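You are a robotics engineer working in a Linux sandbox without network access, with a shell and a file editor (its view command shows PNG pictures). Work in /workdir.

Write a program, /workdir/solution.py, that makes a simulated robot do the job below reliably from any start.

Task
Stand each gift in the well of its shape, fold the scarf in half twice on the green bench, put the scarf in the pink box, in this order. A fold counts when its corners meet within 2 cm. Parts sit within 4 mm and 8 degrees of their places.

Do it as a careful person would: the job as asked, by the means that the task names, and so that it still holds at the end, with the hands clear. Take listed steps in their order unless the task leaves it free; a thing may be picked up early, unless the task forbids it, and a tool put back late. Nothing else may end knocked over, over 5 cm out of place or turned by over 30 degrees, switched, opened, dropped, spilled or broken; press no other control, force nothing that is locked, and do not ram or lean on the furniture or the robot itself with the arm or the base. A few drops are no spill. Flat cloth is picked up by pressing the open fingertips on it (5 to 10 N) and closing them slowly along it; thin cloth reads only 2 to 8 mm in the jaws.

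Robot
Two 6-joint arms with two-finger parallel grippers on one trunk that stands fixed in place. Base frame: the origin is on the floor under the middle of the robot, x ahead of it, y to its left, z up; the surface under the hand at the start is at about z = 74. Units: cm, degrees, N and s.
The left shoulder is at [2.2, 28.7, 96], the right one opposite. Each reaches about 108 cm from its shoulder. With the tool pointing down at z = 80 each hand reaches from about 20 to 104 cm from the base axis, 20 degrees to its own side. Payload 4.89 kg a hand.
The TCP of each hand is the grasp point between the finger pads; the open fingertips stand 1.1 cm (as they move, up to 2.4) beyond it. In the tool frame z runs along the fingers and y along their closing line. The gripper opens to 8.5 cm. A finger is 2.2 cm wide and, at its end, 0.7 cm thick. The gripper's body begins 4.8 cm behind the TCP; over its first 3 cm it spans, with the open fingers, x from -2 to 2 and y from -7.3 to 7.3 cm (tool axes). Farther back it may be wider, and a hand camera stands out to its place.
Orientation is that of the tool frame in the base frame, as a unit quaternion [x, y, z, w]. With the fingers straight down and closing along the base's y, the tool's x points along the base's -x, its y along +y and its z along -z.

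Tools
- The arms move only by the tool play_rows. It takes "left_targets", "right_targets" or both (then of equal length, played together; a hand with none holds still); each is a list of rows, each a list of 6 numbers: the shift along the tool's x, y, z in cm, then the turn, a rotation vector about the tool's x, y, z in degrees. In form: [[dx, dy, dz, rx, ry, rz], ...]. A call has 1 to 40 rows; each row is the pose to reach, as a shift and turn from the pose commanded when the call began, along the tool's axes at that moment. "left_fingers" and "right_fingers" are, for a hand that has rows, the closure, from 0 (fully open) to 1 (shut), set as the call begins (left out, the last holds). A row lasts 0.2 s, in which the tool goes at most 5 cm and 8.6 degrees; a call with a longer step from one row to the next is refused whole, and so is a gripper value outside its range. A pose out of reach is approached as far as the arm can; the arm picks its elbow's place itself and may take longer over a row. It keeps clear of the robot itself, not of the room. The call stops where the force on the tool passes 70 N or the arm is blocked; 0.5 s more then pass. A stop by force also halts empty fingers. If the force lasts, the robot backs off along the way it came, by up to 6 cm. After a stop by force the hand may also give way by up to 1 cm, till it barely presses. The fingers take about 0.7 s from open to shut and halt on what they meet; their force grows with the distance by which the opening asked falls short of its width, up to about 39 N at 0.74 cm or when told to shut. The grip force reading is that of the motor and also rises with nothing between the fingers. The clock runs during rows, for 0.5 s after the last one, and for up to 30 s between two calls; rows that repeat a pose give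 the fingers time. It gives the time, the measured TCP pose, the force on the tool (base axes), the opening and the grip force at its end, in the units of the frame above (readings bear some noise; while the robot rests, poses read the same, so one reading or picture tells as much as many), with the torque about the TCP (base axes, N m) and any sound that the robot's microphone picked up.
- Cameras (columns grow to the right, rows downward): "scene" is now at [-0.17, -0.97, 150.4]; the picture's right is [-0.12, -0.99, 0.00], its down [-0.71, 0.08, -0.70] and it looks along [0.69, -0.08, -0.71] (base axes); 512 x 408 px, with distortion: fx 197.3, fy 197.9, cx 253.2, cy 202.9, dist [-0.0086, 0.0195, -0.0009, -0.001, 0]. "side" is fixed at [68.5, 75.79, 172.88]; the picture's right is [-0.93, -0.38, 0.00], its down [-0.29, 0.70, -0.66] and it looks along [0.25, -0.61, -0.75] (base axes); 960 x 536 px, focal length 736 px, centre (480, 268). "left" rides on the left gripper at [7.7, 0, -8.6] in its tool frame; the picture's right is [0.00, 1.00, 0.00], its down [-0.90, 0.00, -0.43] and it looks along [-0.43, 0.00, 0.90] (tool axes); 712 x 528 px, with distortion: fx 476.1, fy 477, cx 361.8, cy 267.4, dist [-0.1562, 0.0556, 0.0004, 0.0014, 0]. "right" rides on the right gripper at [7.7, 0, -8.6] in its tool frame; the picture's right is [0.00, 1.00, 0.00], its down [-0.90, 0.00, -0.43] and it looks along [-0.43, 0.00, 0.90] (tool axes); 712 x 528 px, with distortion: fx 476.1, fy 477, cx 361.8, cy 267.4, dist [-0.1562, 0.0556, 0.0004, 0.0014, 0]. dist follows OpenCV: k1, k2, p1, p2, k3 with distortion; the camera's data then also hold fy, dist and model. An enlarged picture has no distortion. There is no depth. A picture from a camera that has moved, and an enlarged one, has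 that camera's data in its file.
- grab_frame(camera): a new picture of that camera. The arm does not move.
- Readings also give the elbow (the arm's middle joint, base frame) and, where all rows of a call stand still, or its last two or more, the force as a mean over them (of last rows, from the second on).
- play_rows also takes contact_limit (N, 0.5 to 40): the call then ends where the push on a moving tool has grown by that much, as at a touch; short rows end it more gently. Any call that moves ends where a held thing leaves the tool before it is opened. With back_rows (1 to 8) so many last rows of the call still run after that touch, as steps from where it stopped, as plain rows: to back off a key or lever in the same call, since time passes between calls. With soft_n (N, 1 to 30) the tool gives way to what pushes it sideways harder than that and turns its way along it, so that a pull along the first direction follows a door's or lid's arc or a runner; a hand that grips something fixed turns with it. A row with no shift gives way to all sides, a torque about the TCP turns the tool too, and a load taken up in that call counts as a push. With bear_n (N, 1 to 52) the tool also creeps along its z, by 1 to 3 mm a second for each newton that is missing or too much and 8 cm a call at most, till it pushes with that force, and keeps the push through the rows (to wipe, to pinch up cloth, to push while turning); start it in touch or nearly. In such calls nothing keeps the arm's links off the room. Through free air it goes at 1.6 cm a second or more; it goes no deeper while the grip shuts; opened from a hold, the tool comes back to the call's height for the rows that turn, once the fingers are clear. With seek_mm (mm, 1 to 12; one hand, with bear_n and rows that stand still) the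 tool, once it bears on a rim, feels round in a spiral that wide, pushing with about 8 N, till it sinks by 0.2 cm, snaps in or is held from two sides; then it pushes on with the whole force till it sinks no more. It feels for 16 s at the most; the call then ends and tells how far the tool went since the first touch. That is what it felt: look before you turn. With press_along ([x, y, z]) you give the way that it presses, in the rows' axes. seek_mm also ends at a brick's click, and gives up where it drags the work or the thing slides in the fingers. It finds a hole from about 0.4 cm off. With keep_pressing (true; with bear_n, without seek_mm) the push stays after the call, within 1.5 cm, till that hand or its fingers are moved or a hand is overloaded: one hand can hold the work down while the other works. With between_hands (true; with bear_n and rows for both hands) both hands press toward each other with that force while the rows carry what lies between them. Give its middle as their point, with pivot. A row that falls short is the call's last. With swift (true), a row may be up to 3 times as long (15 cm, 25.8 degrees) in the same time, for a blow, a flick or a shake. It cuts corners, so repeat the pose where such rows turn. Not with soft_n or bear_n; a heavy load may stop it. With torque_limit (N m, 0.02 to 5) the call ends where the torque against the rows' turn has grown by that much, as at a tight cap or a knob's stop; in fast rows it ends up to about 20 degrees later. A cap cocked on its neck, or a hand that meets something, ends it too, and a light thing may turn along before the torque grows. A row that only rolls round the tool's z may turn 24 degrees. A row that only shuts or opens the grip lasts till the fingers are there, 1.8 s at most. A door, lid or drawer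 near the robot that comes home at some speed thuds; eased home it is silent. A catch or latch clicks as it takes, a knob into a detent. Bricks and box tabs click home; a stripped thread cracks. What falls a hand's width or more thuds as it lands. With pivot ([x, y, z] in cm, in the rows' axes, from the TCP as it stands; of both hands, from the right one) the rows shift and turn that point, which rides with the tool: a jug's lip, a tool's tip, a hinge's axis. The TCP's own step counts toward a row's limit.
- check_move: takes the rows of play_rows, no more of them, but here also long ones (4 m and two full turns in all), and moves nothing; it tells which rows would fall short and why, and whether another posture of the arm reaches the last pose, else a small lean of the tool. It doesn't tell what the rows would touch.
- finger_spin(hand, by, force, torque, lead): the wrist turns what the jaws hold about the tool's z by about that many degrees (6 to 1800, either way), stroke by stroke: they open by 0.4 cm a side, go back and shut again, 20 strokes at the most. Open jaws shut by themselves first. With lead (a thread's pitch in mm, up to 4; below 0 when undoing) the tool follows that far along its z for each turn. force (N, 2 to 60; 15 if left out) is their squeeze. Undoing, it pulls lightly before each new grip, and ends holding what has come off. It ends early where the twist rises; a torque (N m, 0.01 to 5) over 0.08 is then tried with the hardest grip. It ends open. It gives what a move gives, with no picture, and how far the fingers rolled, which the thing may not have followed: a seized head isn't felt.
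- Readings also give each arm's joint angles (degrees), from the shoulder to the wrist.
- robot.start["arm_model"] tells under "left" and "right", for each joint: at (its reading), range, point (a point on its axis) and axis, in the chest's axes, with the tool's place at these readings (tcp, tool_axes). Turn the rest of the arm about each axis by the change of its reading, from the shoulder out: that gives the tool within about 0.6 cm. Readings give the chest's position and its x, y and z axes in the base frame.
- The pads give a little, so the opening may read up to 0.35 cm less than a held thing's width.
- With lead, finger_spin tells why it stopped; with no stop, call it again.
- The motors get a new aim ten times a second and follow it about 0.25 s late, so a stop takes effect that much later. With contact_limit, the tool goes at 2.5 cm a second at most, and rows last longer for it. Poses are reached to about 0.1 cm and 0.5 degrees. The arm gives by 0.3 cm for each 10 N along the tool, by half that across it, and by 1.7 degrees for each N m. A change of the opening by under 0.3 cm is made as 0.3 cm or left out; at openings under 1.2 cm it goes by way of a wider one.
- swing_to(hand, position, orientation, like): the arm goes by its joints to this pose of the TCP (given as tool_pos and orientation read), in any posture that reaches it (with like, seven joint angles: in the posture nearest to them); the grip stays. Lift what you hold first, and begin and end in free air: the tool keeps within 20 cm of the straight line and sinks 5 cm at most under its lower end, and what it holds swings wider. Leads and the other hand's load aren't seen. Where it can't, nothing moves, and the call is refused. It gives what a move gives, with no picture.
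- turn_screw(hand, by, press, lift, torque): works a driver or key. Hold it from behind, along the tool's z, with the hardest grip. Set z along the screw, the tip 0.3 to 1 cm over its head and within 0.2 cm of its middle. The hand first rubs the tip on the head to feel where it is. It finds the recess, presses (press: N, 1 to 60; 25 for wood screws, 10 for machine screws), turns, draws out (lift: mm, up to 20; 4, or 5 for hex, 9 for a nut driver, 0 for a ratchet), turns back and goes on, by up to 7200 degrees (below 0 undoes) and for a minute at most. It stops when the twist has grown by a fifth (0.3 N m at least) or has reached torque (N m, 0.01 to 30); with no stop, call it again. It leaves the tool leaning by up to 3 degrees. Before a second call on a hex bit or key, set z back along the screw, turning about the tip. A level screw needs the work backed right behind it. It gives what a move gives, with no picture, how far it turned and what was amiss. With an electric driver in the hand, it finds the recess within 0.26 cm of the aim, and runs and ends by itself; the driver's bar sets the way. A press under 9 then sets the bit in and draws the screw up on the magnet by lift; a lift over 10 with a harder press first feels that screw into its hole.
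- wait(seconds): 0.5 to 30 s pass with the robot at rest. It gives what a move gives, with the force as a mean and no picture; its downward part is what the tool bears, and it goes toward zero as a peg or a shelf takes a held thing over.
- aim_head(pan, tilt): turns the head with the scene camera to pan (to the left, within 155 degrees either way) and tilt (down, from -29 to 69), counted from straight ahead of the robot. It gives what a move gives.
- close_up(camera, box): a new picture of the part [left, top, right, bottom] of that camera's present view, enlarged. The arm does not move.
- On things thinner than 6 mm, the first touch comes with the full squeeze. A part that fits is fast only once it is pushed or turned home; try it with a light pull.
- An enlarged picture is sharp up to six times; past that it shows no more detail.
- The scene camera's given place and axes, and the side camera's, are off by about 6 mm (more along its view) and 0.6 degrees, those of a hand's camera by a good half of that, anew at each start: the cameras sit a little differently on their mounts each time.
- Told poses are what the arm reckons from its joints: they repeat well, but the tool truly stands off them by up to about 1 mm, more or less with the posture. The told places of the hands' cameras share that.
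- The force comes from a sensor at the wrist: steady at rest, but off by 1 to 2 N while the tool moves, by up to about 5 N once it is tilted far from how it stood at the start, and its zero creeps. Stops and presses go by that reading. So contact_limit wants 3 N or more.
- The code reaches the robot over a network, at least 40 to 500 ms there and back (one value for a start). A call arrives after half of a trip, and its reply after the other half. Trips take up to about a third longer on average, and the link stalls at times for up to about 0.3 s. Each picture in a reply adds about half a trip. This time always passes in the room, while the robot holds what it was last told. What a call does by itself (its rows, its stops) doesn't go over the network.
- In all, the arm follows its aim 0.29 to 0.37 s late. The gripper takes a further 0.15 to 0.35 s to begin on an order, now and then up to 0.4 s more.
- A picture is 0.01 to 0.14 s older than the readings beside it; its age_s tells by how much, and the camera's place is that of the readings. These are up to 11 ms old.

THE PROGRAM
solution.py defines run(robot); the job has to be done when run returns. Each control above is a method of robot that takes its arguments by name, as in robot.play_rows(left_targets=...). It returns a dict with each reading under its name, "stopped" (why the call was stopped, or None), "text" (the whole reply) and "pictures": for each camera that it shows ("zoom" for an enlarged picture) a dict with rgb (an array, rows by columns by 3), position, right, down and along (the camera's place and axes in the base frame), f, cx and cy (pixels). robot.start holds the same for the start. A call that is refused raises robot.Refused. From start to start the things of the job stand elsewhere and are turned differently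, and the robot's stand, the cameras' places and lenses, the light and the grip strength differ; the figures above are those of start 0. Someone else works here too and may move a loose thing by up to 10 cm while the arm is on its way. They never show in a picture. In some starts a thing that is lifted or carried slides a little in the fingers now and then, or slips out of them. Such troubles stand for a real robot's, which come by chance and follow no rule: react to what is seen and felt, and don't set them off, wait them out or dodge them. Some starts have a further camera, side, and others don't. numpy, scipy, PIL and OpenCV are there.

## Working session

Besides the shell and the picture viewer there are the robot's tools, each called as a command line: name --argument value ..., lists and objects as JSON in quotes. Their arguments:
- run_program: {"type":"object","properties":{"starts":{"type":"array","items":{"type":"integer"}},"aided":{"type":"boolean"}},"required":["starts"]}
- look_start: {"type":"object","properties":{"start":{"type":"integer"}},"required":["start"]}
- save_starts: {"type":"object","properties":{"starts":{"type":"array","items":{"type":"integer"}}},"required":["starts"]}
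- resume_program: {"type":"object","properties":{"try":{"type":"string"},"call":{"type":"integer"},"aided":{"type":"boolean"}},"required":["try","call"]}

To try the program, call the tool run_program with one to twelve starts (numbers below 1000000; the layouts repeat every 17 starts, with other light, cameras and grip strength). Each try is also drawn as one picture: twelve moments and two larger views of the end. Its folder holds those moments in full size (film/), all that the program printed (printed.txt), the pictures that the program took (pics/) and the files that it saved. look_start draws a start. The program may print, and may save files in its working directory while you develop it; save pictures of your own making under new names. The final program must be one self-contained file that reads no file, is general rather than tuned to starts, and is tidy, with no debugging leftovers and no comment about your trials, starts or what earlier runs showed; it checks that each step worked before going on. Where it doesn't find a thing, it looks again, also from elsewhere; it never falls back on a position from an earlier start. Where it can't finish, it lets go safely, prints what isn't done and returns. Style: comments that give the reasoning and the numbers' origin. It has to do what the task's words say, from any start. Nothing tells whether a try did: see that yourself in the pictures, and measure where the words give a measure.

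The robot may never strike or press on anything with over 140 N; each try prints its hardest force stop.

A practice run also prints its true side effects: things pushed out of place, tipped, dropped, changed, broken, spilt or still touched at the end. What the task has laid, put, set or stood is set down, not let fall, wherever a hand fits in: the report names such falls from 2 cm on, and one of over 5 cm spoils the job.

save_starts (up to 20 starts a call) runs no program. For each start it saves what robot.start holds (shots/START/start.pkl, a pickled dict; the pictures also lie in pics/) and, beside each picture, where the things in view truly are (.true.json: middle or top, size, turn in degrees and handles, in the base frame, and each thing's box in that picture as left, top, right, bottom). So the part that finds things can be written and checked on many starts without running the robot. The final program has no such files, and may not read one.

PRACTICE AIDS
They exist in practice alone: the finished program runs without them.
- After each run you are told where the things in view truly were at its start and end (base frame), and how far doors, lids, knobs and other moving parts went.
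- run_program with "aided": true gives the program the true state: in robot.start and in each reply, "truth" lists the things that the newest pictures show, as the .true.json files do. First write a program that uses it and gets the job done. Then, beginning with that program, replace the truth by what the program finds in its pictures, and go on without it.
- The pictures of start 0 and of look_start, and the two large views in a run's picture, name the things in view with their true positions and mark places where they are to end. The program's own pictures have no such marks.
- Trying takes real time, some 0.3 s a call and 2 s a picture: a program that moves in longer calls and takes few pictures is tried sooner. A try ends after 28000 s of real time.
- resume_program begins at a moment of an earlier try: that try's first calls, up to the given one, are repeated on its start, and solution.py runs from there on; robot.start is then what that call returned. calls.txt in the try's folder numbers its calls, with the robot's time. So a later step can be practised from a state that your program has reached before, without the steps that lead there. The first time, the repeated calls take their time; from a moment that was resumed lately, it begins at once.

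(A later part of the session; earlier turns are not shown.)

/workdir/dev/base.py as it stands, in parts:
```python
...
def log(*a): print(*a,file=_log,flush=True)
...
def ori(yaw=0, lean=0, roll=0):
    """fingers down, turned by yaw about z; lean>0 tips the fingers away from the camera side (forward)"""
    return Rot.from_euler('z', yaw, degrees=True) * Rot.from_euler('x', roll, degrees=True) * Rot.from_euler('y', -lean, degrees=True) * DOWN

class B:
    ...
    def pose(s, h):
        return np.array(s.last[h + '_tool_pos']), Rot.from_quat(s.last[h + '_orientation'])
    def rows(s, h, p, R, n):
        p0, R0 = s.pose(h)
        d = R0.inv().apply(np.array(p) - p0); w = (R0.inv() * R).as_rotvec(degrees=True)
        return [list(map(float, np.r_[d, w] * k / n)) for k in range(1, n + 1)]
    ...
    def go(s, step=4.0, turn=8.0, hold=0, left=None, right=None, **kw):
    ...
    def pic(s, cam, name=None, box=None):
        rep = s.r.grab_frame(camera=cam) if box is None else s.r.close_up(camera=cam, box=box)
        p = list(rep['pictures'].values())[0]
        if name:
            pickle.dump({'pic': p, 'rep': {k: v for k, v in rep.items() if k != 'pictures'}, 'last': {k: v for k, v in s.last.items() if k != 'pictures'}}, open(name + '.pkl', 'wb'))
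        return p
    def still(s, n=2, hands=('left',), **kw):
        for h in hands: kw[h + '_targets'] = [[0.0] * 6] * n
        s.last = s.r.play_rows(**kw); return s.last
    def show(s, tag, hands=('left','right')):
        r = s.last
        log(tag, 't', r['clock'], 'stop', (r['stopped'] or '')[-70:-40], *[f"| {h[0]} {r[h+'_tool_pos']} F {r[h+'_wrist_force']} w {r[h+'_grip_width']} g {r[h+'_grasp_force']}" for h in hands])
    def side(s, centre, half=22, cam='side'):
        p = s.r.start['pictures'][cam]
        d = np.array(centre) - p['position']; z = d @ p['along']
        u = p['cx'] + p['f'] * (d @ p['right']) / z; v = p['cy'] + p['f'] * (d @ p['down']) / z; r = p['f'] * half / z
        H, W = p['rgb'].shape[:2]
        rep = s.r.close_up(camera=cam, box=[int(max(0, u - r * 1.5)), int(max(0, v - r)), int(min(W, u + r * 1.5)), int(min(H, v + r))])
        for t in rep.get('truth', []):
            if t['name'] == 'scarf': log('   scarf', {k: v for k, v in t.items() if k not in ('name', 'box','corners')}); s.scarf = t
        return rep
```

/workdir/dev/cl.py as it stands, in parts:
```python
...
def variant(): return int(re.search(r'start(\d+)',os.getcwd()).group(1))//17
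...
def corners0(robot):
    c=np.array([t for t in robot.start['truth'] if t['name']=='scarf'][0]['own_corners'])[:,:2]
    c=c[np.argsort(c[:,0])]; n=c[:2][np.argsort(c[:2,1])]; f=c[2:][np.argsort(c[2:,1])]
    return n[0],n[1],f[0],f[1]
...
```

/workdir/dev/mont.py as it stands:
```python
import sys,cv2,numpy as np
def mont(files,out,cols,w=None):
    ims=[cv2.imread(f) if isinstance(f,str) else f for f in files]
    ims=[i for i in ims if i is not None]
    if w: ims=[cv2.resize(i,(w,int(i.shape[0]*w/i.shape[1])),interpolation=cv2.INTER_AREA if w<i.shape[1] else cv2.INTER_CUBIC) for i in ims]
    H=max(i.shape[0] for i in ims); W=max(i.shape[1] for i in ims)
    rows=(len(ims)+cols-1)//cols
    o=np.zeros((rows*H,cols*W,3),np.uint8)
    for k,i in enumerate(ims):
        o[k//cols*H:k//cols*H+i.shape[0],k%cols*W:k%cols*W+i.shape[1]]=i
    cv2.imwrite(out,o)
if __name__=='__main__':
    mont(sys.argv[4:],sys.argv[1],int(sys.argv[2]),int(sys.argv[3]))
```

run_program --starts '[34,51,68,85]' --aided true

```text
start 34: the program ran to its end; ended at 33 s after 22 calls; force stops 0; side effects: scarf is still touched; picture: runs/005_start34/film.png
truly, at the start (base frame, cm): ring box middle [64.5, -3.8, 75.5], turned -91.0 degrees; scent bottle middle [64.9, -12.4, 76.2], turned -100.0 degrees; pill box middle [63.1, 3.1, 75.2], turned -67.0 degrees; lipstick case middle [59.0, -5.2, 77.2], turned -105.0 degrees; scarf ring middle [64.1, -19.3, 75.2], turned -83.0 degrees; brooch box middle [61.7, -44.4, 75.4], turned 164.0 degrees; locket box middle [78.8, -44.8, 75.3], turned -104.0 degrees; scarf middle [84.3, 24.1, 74.1], its own corners [[65.8, 41.1, 74.0], [66.8, 5.9, 74.0], [102.8, 6.8, 74.0], [101.8, 42.3, 74.0]], 100% lying open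; green bench top [92.7, -12.5, 74.0], turned -90.0 degrees; pink box top [84.0, -12.5, 74.4], turned -90.0 degrees; pink box middle [84.0, -18.5, 75.5], turned -90.0 degrees
truly, at the end (base frame, cm): ring box middle [64.5, -3.8, 75.5], turned -91.0 degrees; scent bottle middle [64.9, -12.4, 76.2], turned -100.0 degrees; pill box middle [63.1, 3.1, 75.2], turned -67.0 degrees; lipstick case middle [59.0, -5.2, 77.2], turned -105.0 degrees; scarf ring middle [64.1, -19.3, 75.2], turned -83.0 degrees; brooch box middle [61.7, -44.4, 75.4], turned 164.0 degrees; locket box middle [78.8, -44.8, 75.3], turned -104.0 degrees; scarf middle [81.7, 23.8, 77.9], its own corners [[68.5, 25.5, 74.0], [70.6, 20.1, 74.0], [96.6, 6.5, 74.0], [95.4, 42.4, 74.0]], 67% lying open; green bench top [92.7, -12.5, 74.0], turned -90.0 degrees; pink box top [84.0, -12.5, 74.4], turned -90.0 degrees; pink box middle [84.0, -18.5, 75.5], turned -90.0 degrees

start 51: the program ran to its end; ended at 31 s after 22 calls; force stops 0; side effects: scarf is still touched; picture: runs/005_start51/film.png
truly, at the start (base frame, cm): ring box middle [64.5, -3.8, 75.5], turned -91.0 degrees; scent bottle middle [64.9, -12.4, 76.2], turned -100.0 degrees; pill box middle [63.1, 3.1, 75.2], turned -67.0 degrees; lipstick case middle [59.0, -5.2, 77.2], turned -105.0 degrees; scarf ring middle [64.1, -19.3, 75.2], turned -83.0 degrees; brooch box middle [61.7, -44.4, 75.4], turned 164.0 degrees; locket box middle [78.8, -44.8, 75.3], turned -104.0 degrees; scarf middle [84.3, 24.1, 74.1], its own corners [[65.8, 41.1, 74.0], [66.8, 5.9, 74.0], [102.8, 6.8, 74.0], [101.8, 42.3, 74.0]], 100% lying open; green bench top [92.7, -12.5, 74.0], turned -90.0 degrees; pink box top [84.0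, -12.5, 74.4], turned -90.0 degrees; pink box middle [84.0, -18.5, 75.5], turned -90.0 degrees
truly, at the end (base frame, cm): ring box middle [64.5, -3.8, 75.5], turned -91.0 degrees; scent bottle middle [64.9, -12.4, 76.2], turned -100.0 degrees; pill box middle [63.1, 3.1, 75.2], turned -67.0 degrees; lipstick case middle [59.0, -5.2, 77.2], turned -105.0 degrees; scarf ring middle [64.1, -19.3, 75.2], turned -83.0 degrees; brooch box middle [61.7, -44.4, 75.4], turned 164.0 degrees; locket box middle [78.8, -44.8, 75.3], turned -104.0 degrees; scarf middle [80.9, 24.1, 77.2], its own corners [[66.8, 28.3, 74.0], [66.8, 15.2, 76.3], [97.2, 6.8, 74.0], [96.0, 42.8, 74.0]], 76% lying open; green bench top [92.7, -12.5, 74.0], turned -90.0 degrees; pink box top [84.0, -12.5, 74.4], turned -90.0 degrees; pink box middle [84.0, -18.5, 75.5], turned -90.0 degrees

start 68: the program ran to its end; ended at 30 s after 22 calls; force stops 0; side effects: scarf is still touched; picture: runs/005_start68/film.png
truly, at the start (base frame, cm): ring box middle [64.5, -3.8, 75.5], turned -91.0 degrees; scent bottle middle [64.9, -12.4, 76.2], turned -100.0 degrees; pill box middle [63.1, 3.1, 75.2], turned -67.0 degrees; lipstick case middle [59.0, -5.2, 77.2], turned -105.0 degrees; scarf ring middle [64.1, -19.3, 75.2], turned -83.0 degrees; brooch box middle [61.7, -44.4, 75.4], turned 164.0 degrees; locket box middle [78.8, -44.8, 75.3], turned -104.0 degrees; scarf middle [84.3, 24.1, 74.1], its own corners [[65.8, 41.1, 74.0], [66.8, 5.9, 74.0], [102.8, 6.8, 74.0], [101.8, 42.3, 74.0]], 100% lying open; green bench top [92.7, -12.5, 74.0], turned -90.0 degrees; pink box top [84.0, -12.5, 74.4], turned -90.0 degrees
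truly, at the end (base frame, cm): ring box middle [64.5, -3.8, 75.5], turned -91.0 degrees; scent bottle middle [64.9, -12.4, 76.2], turned -100.0 degrees; pill box middle [63.1, 3.1, 75.2], turned -67.0 degrees; lipstick case middle [59.0, -5.2, 77.2], turned -105.0 degrees; scarf ring middle [64.1, -19.3, 75.2], turned -83.0 degrees; brooch box middle [61.7, -44.4, 75.4], turned 164.0 degrees; locket box middle [78.8, -44.8, 75.3], turned -104.0 degrees; scarf middle [83.6, 26.2, 76.8], its own corners [[70.1, 40.6, 85.6], [65.1, 14.3, 74.0], [100.3, 8.0, 74.0], [96.8, 43.5, 74.0]], 76% lying open; green bench top [92.7, -12.5, 74.0], turned -90.0 degrees; pink box top [84.0, -12.5, 74.4], turned -90.0 degrees; folded teal t-shirt middle [78.6, 67.9, 79.2], turned -91.0 degrees; folded teal t-shirt middle [79.4, 67.3, 77.1], turned -89.0 degrees; folded teal t-shirt middle [79.2, 67.7, 75.0], turned -89.0 degrees; pink box middle [84.0, -18.5, 75.5], turned -90.0 degrees

start 85: the program ran to its end; ended at 35 s after 22 calls; force stops 0; side effects: scarf is still touched; picture: runs/005_start85/film.png
truly, at the start (base frame, cm): ring box middle [64.5, -3.8, 75.5], turned -91.0 degrees; scent bottle middle [65.0, -12.4, 76.2], turned -100.0 degrees; pill box middle [63.1, 3.1, 75.2], turned -67.0 degrees; lipstick case middle [59.0, -5.2, 77.2], turned -105.0 degrees; scarf ring middle [64.1, -19.2, 75.2], turned -83.0 degrees; brooch box middle [61.7, -44.4, 75.4], turned 164.0 degrees; locket box middle [78.8, -44.8, 75.3], turned -104.0 degrees; scarf middle [84.3, 24.1, 74.1], its own corners [[65.8, 41.1, 74.0], [66.8, 5.9, 74.0], [102.8, 6.9, 74.0], [101.8, 42.3, 74.0]], 100% lying open; green bench top [92.8, -12.5, 74.0], turned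 -90.0 degrees; pink box top [84.0, -12.5, 74.4], turned -90.0 degrees; pink box middle [84.0, -18.5, 75.5], turned -90.0 degrees
truly, at the end (base frame, cm): ring box middle [64.5, -3.8, 75.5], turned -91.0 degrees; scent bottle middle [65.0, -12.4, 76.2], turned -100.0 degrees; pill box middle [63.1, 3.1, 75.2], turned -67.0 degrees; lipstick case middle [59.0, -5.2, 77.2], turned -105.0 degrees; scarf ring middle [64.1, -19.2, 75.2], turned -83.0 degrees; brooch box middle [61.7, -44.4, 75.4], turned 164.0 degrees; locket box middle [78.8, -44.8, 75.3], turned -104.0 degrees; scarf middle [81.7, 24.3, 77.2], its own corners [[65.7, 39.7, 84.1], [67.4, 19.1, 74.2], [98.2, 6.5, 74.0], [96.4, 42.4, 74.0]], 74% lying open; green bench top [92.8, -12.5, 74.0], turned -90.0 degrees; pink box top [84.0, -12.5, 74.4], turned -90.0 degrees; pink box middle [84.0, -18.5, 75.5], turned -90.0 degrees
```

```bash
cd /workdir; for d in runs/005_*; do echo $d; cut -c1-200 $d/log.txt; done;  python3 dev/mont.py v/a.png 7 290 $(ls runs/005_*/pics/*.png | grep -v 000_)
```

```text
runs/005_start34
touch t 9.3 stop ommanded pose now lies on the  | l [71.29, 23.56, 75.21] F [-0.1, -0.1, 0.8] w 8.5 g 0.0
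close t 26.0 stop  | l [71.37, 23.47, 76.51] F [-1.3, 0.3, 6.6] w 0.2 g 30.0
   scarf {'centre': [80.9, 24.0, 74.2], 'top_z': 76.0, 'own_corners': [[62.1, 38.1, 74.0], [63.4, 8.4, 74.0], [98.9, 7.2, 74.0], [97.7, 42.1, 74.0]], 'lies_open': 0.89}
lift t 29.2 stop  | l [71.22, 23.52, 80.71] F [0.0, -0.4, -0.6] w 0.2 g 29.6 | r [64.44, -7.78, 99.2] F [0.4, -1.0, -0.2] w 8.5 g 0.1
lift t 31.7 stop  | l [75.33, 23.44, 88.18] F [-0.3, 0.1, -0.6] w 0.2 g 29.7 | r [64.44, -7.78, 99.2] F [0.3, -0.9, 0.0] w 8.5 g 0.0
   scarf {'centre': [81.7, 23.8, 77.9], 'top_z': 87.2, 'own_corners': [[68.5, 25.5, 74.0], [70.6, 20.1, 74.0], [96.6, 6.5, 74.0], [95.4, 42.4, 74.0]], 'lies_open': 0.67}
runs/005_start51
touch t 9.2 stop ommanded pose now lies on the  | l [67.75, 23.5, 75.21] F [-0.5, 0.4, 1.6] w 8.52 g 0.4
close t 25.2 stop  | l [67.91, 23.54, 76.54] F [2.5, -0.1, 5.7] w 0.15 g 40.4
   scarf {'centre': [80.5, 24.2, 74.2], 'top_z': 76.1, 'own_corners': [[61.5, 39.9, 74.0], [63.0, 7.1, 74.0], [98.9, 7.1, 74.0], [97.4, 42.9, 74.0]], 'lies_open': 0.95}
lift t 28.1 stop  | l [67.74, 23.49, 80.73] F [0.2, 0.3, 0.0] w 0.15 g 40.8 | r [64.38, -7.79, 99.18] F [-1.7, 0.5, 0.0] w 8.52 g 0.0
lift t 30.6 stop  | l [71.76, 23.5, 88.19] F [-0.1, 0.0, 0.0] w 0.15 g 40.6 | r [64.38, -7.79, 99.18] F [-1.6, 0.8, -0.2] w 8.52 g 0.0
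   scarf {'centre': [80.9, 24.1, 77.2], 'top_z': 87.2, 'own_corners': [[66.8, 28.3, 74.0], [66.7, 15.3, 76.3], [97.2, 6.8, 74.0], [96.0, 42.8, 74.0]], 'lies_open': 0.76}
runs/005_start68
touch t 8.4 stop ommanded pose now lies on the  | l [68.84, 38.11, 75.11] F [0.0, 0.4, 2.0] w 8.51 g 0.2
close t 24.8 stop  | l [68.87, 38.1, 76.41] F [0.4, -0.7, 6.2] w 0.19 g 28.3
   scarf {'centre': [83.2, 24.9, 74.4], 'top_z': 77.6, 'own_corners': [[66.2, 40.6, 74.0], [65.6, 8.7, 74.0], [101.6, 7.7, 74.0], [97.9, 43.4, 74.0]], 'lies_open': 0.88}
lift t 27.2 stop  | l [68.72, 38.1, 80.78] F [0.1, -0.3, -0.3] w 0.19 g 27.8 | r [64.34, -7.74, 99.24] F [-0.5, -0.2, -0.3] w 8.51 g 0.0
lift t 29.3 stop  | l [72.81, 38.14, 88.08] F [-0.2, -0.6, -0.3] w 0.19 g 27.1 | r [64.35, -7.74, 99.24] F [-0.5, 0.1, -0.1] w 8.51 g 0.1
   scarf {'centre': [83.6, 26.2, 76.8], 'top_z': 87.6, 'own_corners': [[70.1, 40.6, 85.6], [65.1, 14.3, 74.0], [100.3, 8.0, 74.0], [96.8, 43.5, 74.0]], 'lies_open': 0.76}
runs/005_start85
touch t 9.2 stop ommanded pose now lies on the  | l [69.35, 23.47, 75.18] F [-0.4, 0.0, 0.4] w 8.52 g 0.0
close t 29.1 stop  | l [69.5, 23.49, 76.52] F [3.4, -0.2, 7.1] w 0.2 g 8.0
   scarf {'centre': [80.8, 24.1, 74.3], 'top_z': 76.0, 'own_corners': [[62.3, 39.8, 74.0], [63.2, 8.4, 74.0], [98.8, 6.7, 74.0], [98.0, 42.1, 74.0]], 'lies_open': 0.92}
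lift t 31.9 stop  | l [69.14, 23.52, 80.67] F [-0.2, 0.1, -0.3] w 0.2 g 8.0 | r [64.45, -7.76, 99.22] F [0.5, 0.3, -0.7] w 8.52 g 0.1
lift t 34.2 stop  | l [73.29, 23.49, 88.13] F [-0.2, -0.1, -0.5] w 0.2 g 8.1 | r [64.45, -7.76, 99.22] F [0.3, 0.1, -0.6] w 8.52 g 0.0
   scarf {'centre': [81.7, 24.3, 77.2], 'top_z': 87.1, 'own_corners': [[65.9, 39.9, 84.1], [67.2, 18.9, 74.3], [98.2, 6.5, 74.0], [96.4, 42.4, 74.0]], 'lies_open': 0.74}
```

View /workdir/v/a.png

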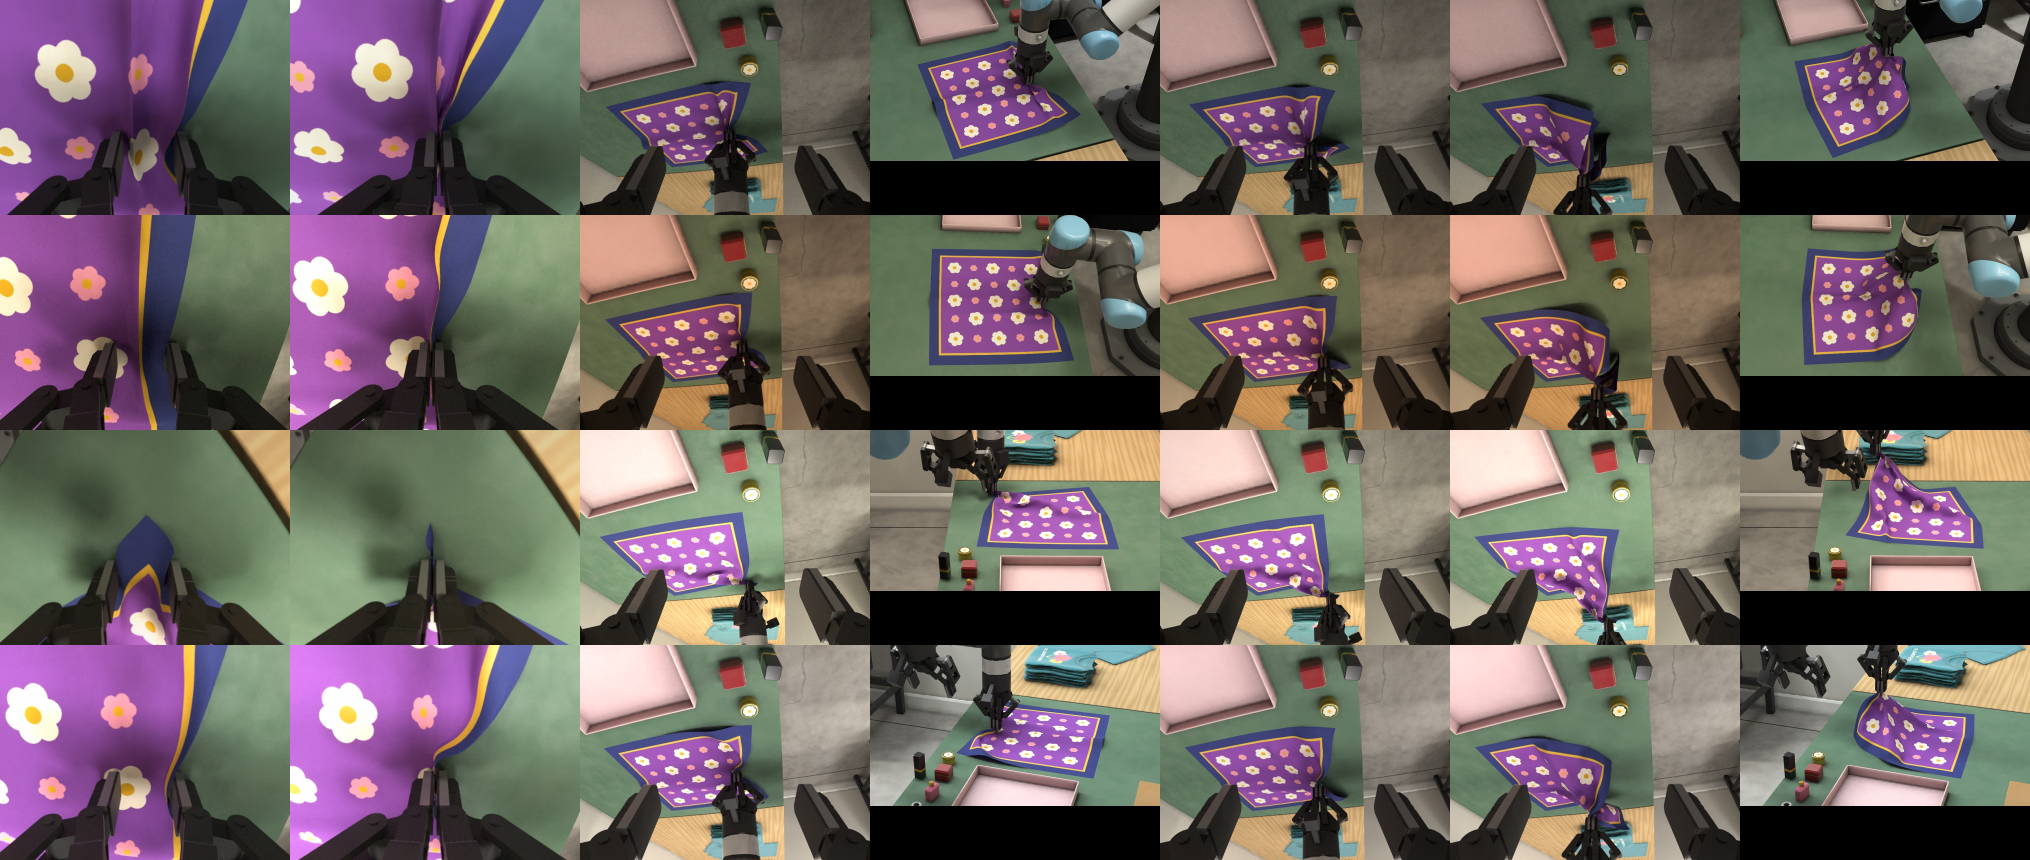

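```bash
cd /workdir; cat >> dev/cl.py <<'E'
def path(b,pts,step=2.0,turn=8,**kw):
    """pts: {hand:[(p,R),...]} same count"""
    hs=list(pts); n=len(pts[hs[0]]); rows={h:[] for h in hs}; cur={h:b.pose(h) for h in hs}; st=dict(cur)
    for i in range(n):
        m=max(max(np.linalg.norm(np.array(pts[h][i][0])-cur[h][0])/step,np.degrees((cur[h][1].inv()*pts[h][i][1]).magnitude())/turn) for h in hs); m=max(1,int(np.ceil(m)))
        for h in hs:
            p1,R1=np.array(pts[h][i][0],float),pts[h][i][1]; p0,R0=cur[h]; w=(R0.inv()*R1).as_rotvec()
            for k in range(1,m+1):
                p=p0+(p1-p0)*k/m; R=R0*Rot.from_rotvec(w*k/m)
                rows[h].append((p,R))
            cur[h]=(p1,R1)
    N=len(rows[hs[0]])
    for a in range(0,N,40):
        args=dict(kw)
        for h in hs:
            p0,R0=b.pose(h)
            args[h+'_targets']=[list(map(float,np.r_[R0.inv().apply(p-p0),(R0.inv()*R).as_rotvec(degrees=True)])) for p,R in rows[h][a:a+40]]
        b.last=b.r.play_rows(**args)
    return b.last
def pinch2(b,T,force=7,stepw=1.0,z=74):
    hs=tuple(T)
    b.go(**{h:(np.r_[T[h][0],z+9],ori(T[h][1]),0) for h in hs})
    b.go(**{h:(np.r_[T[h][0],z+2.3],ori(T[h][1])) for h in hs})
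    for h in hs:
        b.go(**{h:(np.r_[T[h][0],z],ori(T[h][1]))},step=0.3,contact_limit=3); b.show('touch',(h,))
    b.still(2,hs,bear_n=force); b.show('bear',hs)
    ws=list(np.arange(8.5-stepw,1.0,-stepw))+[0]
    for i,w in enumerate(ws):
        b.still(2,hs,bear_n=force,**{h+'_fingers':1-w/8.5 for h in hs})
    b.show('close',hs)
def own(b): return np.array(b.scarf['own_corners'])
def unit(v): return v/np.linalg.norm(v)
def ang(v): return np.degrees(np.arctan2(v[1],v[0]))
E
cat > dev/e4.py <<'E'
def run(robot):
    b = B(robot); k=variant()
    NR,NL,FR,FL=corners0(robot); MR=(NR+FR)/2; ML=(NL+FL)/2; u=unit(ML-MR); C=(ML+MR)/2; f=np.array([u[1],-u[0]]); a=ang(f)
    inset,dirn=[(2.5,1),(2.5,-1),(5,1),(5,-1)][k]
    T={'left':(ML-u*inset,a-90),'right':(MR+u*inset,a+90)}
    pinch2(b,T); b.side([80,5,80]); b.pic('left')
    def at(dx,z): return {h:(np.r_[T[h][0]+f*dx,74+z],ori(T[h][1])) for h in T}
    def thru(*l,**kw): path(b,{h:[at(*q)[h] for q in l] for h in T},**kw); b.show('moved')
    thru((0,12)); b.side([80,5,80])
    x0=-14 if dirn>0 else 4
    thru((0,22),(x0,22)); b.side([80,5,80]);  b.pic('left')
    thru((x0+dirn*2,18),(x0+dirn*11,9),step=1.5); b.side([80,5,80])
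    thru((x0+dirn*19,3),step=1.5); b.side([80,5,80])
    b.go(**{h:v+(0.6,) for h,v in at(x0+dirn*19,3).items()},hold=3)
    thru((x0+dirn*20,10),(x0+dirn*20,25),step=3); b.side([80,5,76])
    b.pic('left')
E
cat dev/base.py dev/cl.py dev/e4.py > solution.py
```

```text
(no output)
```

run_program --starts '[2,19]' --aided true

```text
start 2: the program ran to its end; ended at 49 s after 28 calls; force stops 0; side effects: none; picture: runs/006_start2/film.png
truly, at the start (base frame, cm): ring box middle [65.0, -48.8, 75.5], turned -170.0 degrees; scent bottle middle [80.0, -67.4, 76.2], turned -59.0 degrees; pill box middle [66.0, -25.0, 75.2], turned -168.0 degrees; lipstick case middle [61.2, -33.4, 77.2], turned 146.0 degrees; scarf ring middle [66.1, -18.8, 75.2], turned -141.0 degrees; brooch box middle [64.8, -70.1, 75.4], turned -99.0 degrees; locket box middle [67.5, -59.5, 75.3], turned 179.0 degrees; scarf middle [82.0, 6.3, 74.1], its own corners [[61.7, 21.1, 74.0], [66.6, -13.7, 74.0], [102.3, -8.7, 74.0], [97.3, 26.4, 74.0]], 100% lying open; green bench top [92.7, -32.5, 74.0], turned -90.0 degrees; pink box top [84.0, -32.5, 74.4], turned -90.0 degrees; pink box middle [84.0, -38.5, 75.5], turned -90.0 degrees
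truly, at the end (base frame, cm): ring box middle [65.0, -48.8, 75.5], turned -170.0 degrees; scent bottle middle [80.0, -67.4, 76.2], turned -59.0 degrees; pill box middle [66.0, -25.0, 75.2], turned -168.0 degrees; lipstick case middle [61.2, -33.4, 77.2], turned 146.0 degrees; scarf ring middle [66.1, -18.8, 75.2], turned -141.0 degrees; brooch box middle [64.8, -70.1, 75.4], turned -99.0 degrees; locket box middle [67.5, -59.5, 75.3], turned 179.0 degrees; scarf middle [81.1, 6.1, 74.3], its own corners [[69.9, 22.5, 74.3], [75.5, -13.0, 74.1], [75.7, -12.6, 74.0], [71.5, 23.2, 74.0]], 46% lying open; green bench top [92.7, -32.5, 74.0], turned -90.0 degrees; pink box top [84.0, -32.5, 74.4], turned -90.0 degrees; folded teal t-shirt middle [78.6, 48.0, 79.2], turned -91.0 degrees; folded teal t-shirt middle [79.3, 47.4, 77.1], turned -89.0 degrees; folded teal t-shirt middle [79.2, 47.7, 75.0], turned -89.0 degrees; pink box middle [84.0, -38.5, 75.5], turned -90.0 degrees; sealed silk carton middle [117.5, -41.0, 79.5], turned -92.0 degrees

start 19: the program ran to its end; ended at 43 s after 28 calls; force stops 0; side effects: none; picture: runs/006_start19/film.png
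truly, at the start (base frame, cm): ring box middle [65.0, -48.8, 75.5], turned -170.0 degrees; scent bottle middle [80.0, -67.4, 76.2], turned -59.0 degrees; pill box middle [66.0, -25.0, 75.2], turned -168.0 degrees; lipstick case middle [61.2, -33.4, 77.2], turned 146.0 degrees; scarf ring middle [66.1, -18.8, 75.2], turned -141.0 degrees; brooch box middle [64.8, -70.1, 75.4], turned -99.0 degrees; locket box middle [67.5, -59.5, 75.3], turned 179.0 degrees; scarf middle [82.0, 6.3, 74.1], its own corners [[61.7, 21.1, 74.0], [66.6, -13.7, 74.0], [102.3, -8.7, 74.0], [97.3, 26.4, 74.0]], 100% lying open; green bench top [92.7, -32.5, 74.0], turned -90.0 degrees; pink box top [84.0, -32.5, 74.4], turned -90.0 degrees; pink box middle [84.0, -38.5, 75.5], turned -90.0 degrees
truly, at the end (base frame, cm): ring box middle [65.0, -48.8, 75.5], turned -170.0 degrees; scent bottle middle [80.0, -67.4, 76.2], turned -59.0 degrees; pill box middle [66.0, -25.0, 75.2], turned -168.0 degrees; lipstick case middle [61.2, -33.4, 77.2], turned 146.0 degrees; scarf ring middle [66.1, -18.8, 75.2], turned -141.0 degrees; brooch box middle [64.8, -70.1, 75.4], turned -99.0 degrees; locket box middle [67.5, -59.5, 75.3], turned 179.0 degrees; scarf middle [72.9, 5.1, 74.3], its own corners [[78.0, 24.2, 74.0], [83.7, -11.3, 74.0], [83.8, -11.2, 74.1], [77.5, 23.6, 74.1]], 45% lying open; green bench top [92.7, -32.5, 74.0], turned -90.0 degrees; pink box top [84.0, -32.5, 74.4], turned -90.0 degrees; folded teal t-shirt middle [78.6, 48.0, 79.2], turned -91.0 degrees; folded teal t-shirt middle [79.3, 47.4, 77.1], turned -89.0 degrees; folded teal t-shirt middle [79.2, 47.7, 75.0], turned -89.0 degrees; pink box middle [84.0, -38.5, 75.5], turned -90.0 degrees
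```

```bash
cd /workdir; for d in runs/006_*; do echo $d; cut -c1-200 $d/log.txt | grep -v moved; done;  python3 dev/mont.py v/a.png 5 400 $(ls runs/006_*/pics/*.png | grep -v 000_)
```

```text
runs/006_start19
touch t 6.9 stop ommanded pose now lies on the  | l [79.88, 21.29, 75.17] F [-0.3, -0.2, 1.0] w 8.53 g 0.4
touch t 8.7 stop ommanded pose now lies on the  | r [84.1, -8.79, 75.18] F [-0.6, -0.2, 1.1] w 8.53 g 0.5
bear t 9.8 stop  | l [79.9, 21.28, 75.15] F [-2.1, 0.2, 9.5] w 8.55 g 0.7 | r [84.11, -8.79, 75.16] F [-1.4, -0.4, 7.0] w 8.55 g 1.0
close t 27.4 stop  | l [79.99, 21.24, 76.49] F [0.8, -0.5, 7.2] w 0.2 g 12.3 | r [84.16, -8.73, 76.47] F [-2.5, -0.6, 8.1] w 0.17 g 35.8
   scarf {'centre': [82.0, 6.3, 74.2], 'top_z': 76.1, 'own_corners': [[66.0, 22.3, 74.0], [71.0, -13.4, 74.0], [98.1, -9.7, 74.0], [93.1, 25.9, 74.0]], 'lies_open': 0.79}
   scarf {'centre': [81.9, 6.4, 78.6], 'top_z': 85.2, 'own_corners': [[69.5, 22.9, 74.0], [74.2, -12.7, 74.0], [94.7, -9.8, 74.0], [88.5, 25.5, 74.0]], 'lies_open': 0.58}
   scarf {'centre': [86.1, 7.0, 87.5], 'top_z': 95.4, 'own_corners': [[83.4, 24.9, 79.6], [87.7, -10.8, 79.3], [89.1, -10.5, 79.2], [84.9, 24.6, 79.8]], 'lies_open': 0.1}
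   scarf {'centre': [77.3, 5.6, 76.5], 'top_z': 82.5, 'own_corners': [[80.4, 24.4, 74.0], [85.7, -11.1, 74.0], [86.1, -11.0, 74.1], [82.7, 23.0, 74.0]], 'lies_open': 0.3}
   scarf {'centre': [73.0, 5.1, 74.4], 'top_z': 76.6, 'own_corners': [[78.0, 24.2, 74.0], [83.7, -11.3, 74.0], [83.9, -11.2, 74.1], [77.7, 23.3, 74.1]], 'lies_open': 0.43}
   scarf {'centre': [72.9, 5.1, 74.3], 'top_z': 76.0, 'own_corners': [[78.0, 24.2, 74.0], [83.7, -11.3, 74.0], [83.8, -11.2, 74.1], [77.5, 23.6, 74.1]], 'lies_open': 0.45}
runs/006_start2
touch t 7.0 stop ommanded pose now lies on the  | l [79.92, 21.28, 75.21] F [-0.2, -0.3, 1.5] w 8.51 g 0.1
touch t 9.0 stop ommanded pose now lies on the  | r [84.08, -8.71, 75.2] F [-0.1, 0.4, 1.0] w 8.51 g 0.4
bear t 10.3 stop  | l [79.92, 21.27, 75.2] F [-1.0, 0.0, 5.8] w 8.51 g 0.1 | r [84.09, -8.71, 75.17] F [-1.7, -0.2, 9.1] w 8.55 g 0.8
close t 29.4 stop  | l [79.97, 21.24, 76.52] F [0.0, -0.5, 6.2] w 0.15 g 24.6 | r [84.07, -8.71, 76.51] F [-2.0, -0.8, 6.3] w 0.18 g 2.9
   scarf {'centre': [81.9, 6.3, 74.3], 'top_z': 76.7, 'own_corners': [[65.9, 22.2, 74.0], [70.9, -13.4, 74.0], [98.2, -9.6, 74.0], [92.8, 26.0, 74.0]], 'lies_open': 0.79}
   scarf {'centre': [81.7, 6.2, 78.3], 'top_z': 85.1, 'own_corners': [[69.4, 22.4, 74.0], [75.2, -13.1, 74.0], [94.0, -9.9, 74.0], [88.0, 25.6, 74.0]], 'lies_open': 0.54}
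   scarf {'centre': [68.1, 4.2, 87.6], 'top_z': 95.4, 'own_corners': [[66.6, 22.0, 79.0], [69.7, -13.8, 79.5], [70.5, -13.4, 79.5], [67.3, 22.4, 80.3]], 'lies_open': 0.09}
   scarf {'centre': [76.8, 5.5, 76.5], 'top_z': 82.4, 'own_corners': [[67.6, 22.2, 74.1], [72.6, -13.3, 74.1], [73.1, -12.9, 74.0], [69.9, 23.0, 74.0]], 'lies_open': 0.3}
   scarf {'centre': [81.0, 6.1, 74.3], 'top_z': 76.4, 'own_corners': [[70.0, 22.5, 74.3], [75.5, -13.0, 74.1], [75.6, -12.6, 74.0], [71.5, 23.2, 74.0]], 'lies_open': 0.44}
   scarf {'centre': [81.1, 6.1, 74.3], 'top_z': 75.7, 'own_corners': [[69.9, 22.5, 74.3], [75.5, -13.0, 74.1], [75.7, -12.6, 74.0], [71.5, 23.2, 74.0]], 'lies_open': 0.46}
```

View /workdir/v/a.png

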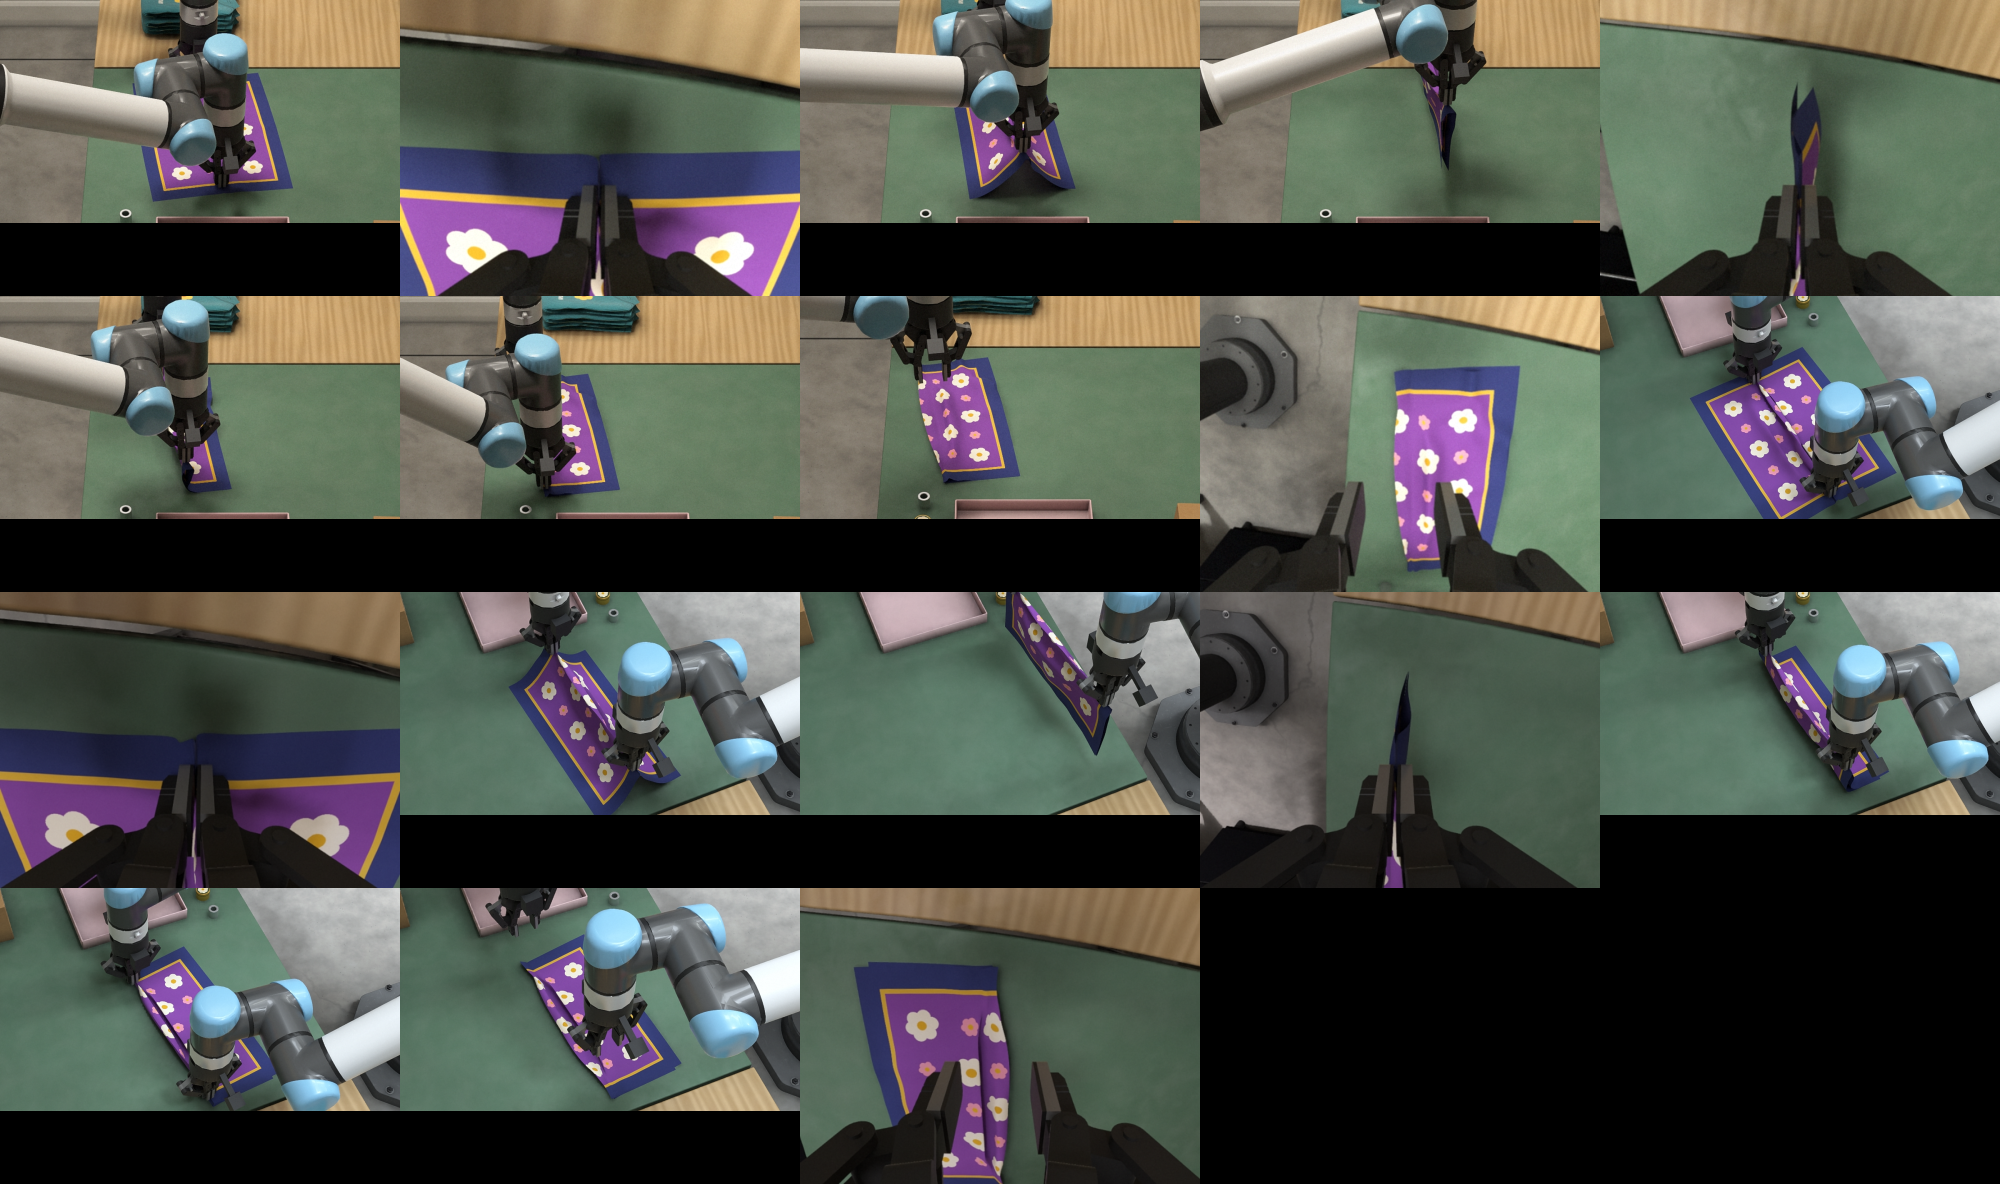

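```bash
cd /workdir; python3 - <<'E'
s=open('dev/base.py').read()
s=s.replace("        p = s.r.start['pictures'][cam]\n","        if not hasattr(s,'sp'): s.sp = s.r.start['pictures'].get(cam) or s.r.grab_frame(camera=cam)['pictures'][cam]\n        p = s.sp\n")
open('dev/base.py','w').write(s)
E
cat >> dev/cl.py <<'E'
def tilt(R,f,phi):
    """lean R so that the fingers point against f (the hand leads)"""
    return Rot.from_rotvec(np.radians(phi)*np.cross([0,0,1],np.r_[f,0]))*R
def lay(b,G,f,phi=45,z=74,run=20,pics=None,zend=3.3):
    """G: hand->(end xy, R upright); lay along f"""
    def at(d,h_,ph): return {h:(np.r_[G[h][0]+f*d,z+h_],tilt(G[h][1],f,ph)) for h in G}
    def thru(*l,**kw): path(b,{h:[at(*q)[h] for q in l] for h in G},**kw); b.show('moved',tuple(G))
    path(b,{h:[(np.r_[b.pose(h)[0][:2],z+22],b.pose(h)[1])] for h in G},step=2)
    thru((-run,22,0),step=2)
    if pics is not None: b.side(pics)
    thru((-run+2,18,0),(-run+11,9,phi*.6),(-3,zend,phi),(0,zend,phi),step=1.5)
    if pics is not None: b.side(pics)
    b.go(**{h:v+(0.75,) for h,v in at(0,zend,phi).items()},hold=3)
    thru((4,zend+3,phi),(6,zend+12,0),step=2)
def report(b,tag):
    c=own(b); d=np.linalg.norm(c[:,None]-c[None],axis=2)
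    log(tag,'dists',np.round(d[np.triu_indices(4,1)],1).tolist(),'open',b.scarf['lies_open'],'top',b.scarf['top_z'])
def overhead(b,h,xy,z=100):
    b.go(**{h:(np.r_[xy[0]-4,xy[1],z],ori(0,-10),0)}); return b.pic(h)
E
cat > dev/e4.py <<'E'
def run(robot):
    b = B(robot); k=variant()
    NR,NL,FR,FL=corners0(robot); MR=(NR+FR)/2; ML=(NL+FL)/2; u=unit(ML-MR); C=(ML+MR)/2; f=np.array([u[1],-u[0]]); a=ang(f)
    inset=2.5
    T={'left':(ML-u*inset,a-90),'right':(MR+u*inset,a+90)}
    pinch2(b,T)
    half=np.linalg.norm(T['left'][0]-T['right'][0])/2+0.2
    G={'left':(np.array([66,8+half]),ori(-90)),'right':(np.array([66,8-half]),ori(90))}
    lay(b,G,np.array([-1.,0]),run=21 if k==0 else 18)
    b.go(right=([55,-30,100],ori(0)),left=([66,12,100],ori(0)));  overhead(b,'left',[73,8]); b.side([75,5,76]); report(b,'fold1')
    c=own(b); far=c.mean(0)[:2]; 
    order=np.argsort(c[:,1]); e=unit(c[order[2:]].mean(0)[:2]-c[order[:2]].mean(0)[:2]); n=np.array([e[1],-e[0]])
    mid=far-n*9
    pinch2(b,{'left':(mid,ang(n))}); b.pic('left'); b.side([75,5,76])
    lay(b,{'left':(np.array([66,8.]),ori(-90))},np.array([-1.,0]),pics=[75,5,80])
    overhead(b,'left',[73,8]); b.side([75,5,76]); report(b,'fold2')
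E
cat dev/base.py dev/cl.py dev/e4.py > solution.py
```

```text
(no output)
```

run_program --starts '[2,19]' --aided true

```text
start 2: the program ran to its end; ended at 93 s after 46 calls; force stops 0; side effects: none; picture: runs/007_start2/film.png
truly, at the start (base frame, cm): ring box middle [65.0, -48.8, 75.5], turned -170.0 degrees; scent bottle middle [80.0, -67.4, 76.2], turned -59.0 degrees; pill box middle [66.0, -25.0, 75.2], turned -168.0 degrees; lipstick case middle [61.2, -33.4, 77.2], turned 146.0 degrees; scarf ring middle [66.1, -18.8, 75.2], turned -141.0 degrees; brooch box middle [64.8, -70.1, 75.4], turned -99.0 degrees; locket box middle [67.5, -59.5, 75.3], turned 179.0 degrees; scarf middle [82.0, 6.3, 74.1], its own corners [[61.7, 21.1, 74.0], [66.6, -13.7, 74.0], [102.3, -8.7, 74.0], [97.3, 26.4, 74.0]], 100% lying open; green bench top [92.7, -32.5, 74.0], turned -90.0 degrees; pink box top [84.0, -32.5, 74.4], turned -90.0 degrees; pink box middle [84.0, -38.5, 75.5], turned -90.0 degrees
truly, at the end (base frame, cm): ring box middle [65.0, -48.8, 75.5], turned -170.0 degrees; scent bottle middle [80.0, -67.4, 76.2], turned -59.0 degrees; pill box middle [66.0, -25.0, 75.2], turned -168.0 degrees; lipstick case middle [61.2, -33.4, 77.2], turned 146.0 degrees; scarf ring middle [66.1, -18.8, 75.2], turned -141.0 degrees; brooch box middle [64.8, -70.1, 75.4], turned -99.0 degrees; locket box middle [67.5, -59.5, 75.3], turned 179.0 degrees; scarf middle [72.9, 7.5, 75.3], its own corners [[81.5, -0.6, 74.3], [81.3, 2.4, 74.0], [76.3, 0.0, 75.3], [81.6, -0.4, 74.7]], 20% lying open; green bench top [92.7, -32.5, 74.0], turned -90.0 degrees; pink box top [84.0, -32.5, 74.4], turned -90.0 degrees; pink box middle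 [84.0, -38.5, 75.5], turned -90.0 degrees

start 19: the program ran to its end; ended at 83 s after 46 calls; force stops 0; side effects: none; picture: runs/007_start19/film.png
truly, at the start (base frame, cm): ring box middle [65.0, -48.8, 75.5], turned -170.0 degrees; scent bottle middle [80.0, -67.4, 76.2], turned -59.0 degrees; pill box middle [66.0, -25.0, 75.2], turned -168.0 degrees; lipstick case middle [61.2, -33.4, 77.2], turned 146.0 degrees; scarf ring middle [66.1, -18.8, 75.2], turned -141.0 degrees; brooch box middle [64.8, -70.1, 75.4], turned -99.0 degrees; locket box middle [67.5, -59.5, 75.3], turned 179.0 degrees; scarf middle [82.0, 6.3, 74.1], its own corners [[61.7, 21.1, 74.0], [66.6, -13.7, 74.0], [102.3, -8.7, 74.0], [97.3, 26.4, 74.0]], 100% lying open; green bench top [92.7, -32.5, 74.0], turned -90.0 degrees; pink box top [84.0, -32.5, 74.4], turned -90.0 degrees; pink box middle [84.0, -38.5, 75.5], turned -90.0 degrees
truly, at the end (base frame, cm): ring box middle [65.0, -48.8, 75.5], turned -170.0 degrees; scent bottle middle [80.0, -67.4, 76.2], turned -59.0 degrees; pill box middle [66.0, -25.0, 75.2], turned -168.0 degrees; lipstick case middle [61.2, -33.4, 77.2], turned 146.0 degrees; scarf ring middle [66.1, -18.8, 75.2], turned -141.0 degrees; brooch box middle [64.8, -70.1, 75.4], turned -99.0 degrees; locket box middle [67.5, -59.5, 75.3], turned 179.0 degrees; scarf middle [72.9, 6.9, 75.0], its own corners [[81.0, -0.9, 75.5], [80.1, 3.3, 74.0], [79.4, 0.9, 74.0], [80.8, -1.2, 75.4]], 18% lying open; green bench top [92.7, -32.5, 74.0], turned -90.0 degrees; pink box top [84.0, -32.5, 74.4], turned -90.0 degrees; pink box middle [84.0, -38.5, 75.5], turned -90.0 degrees
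```

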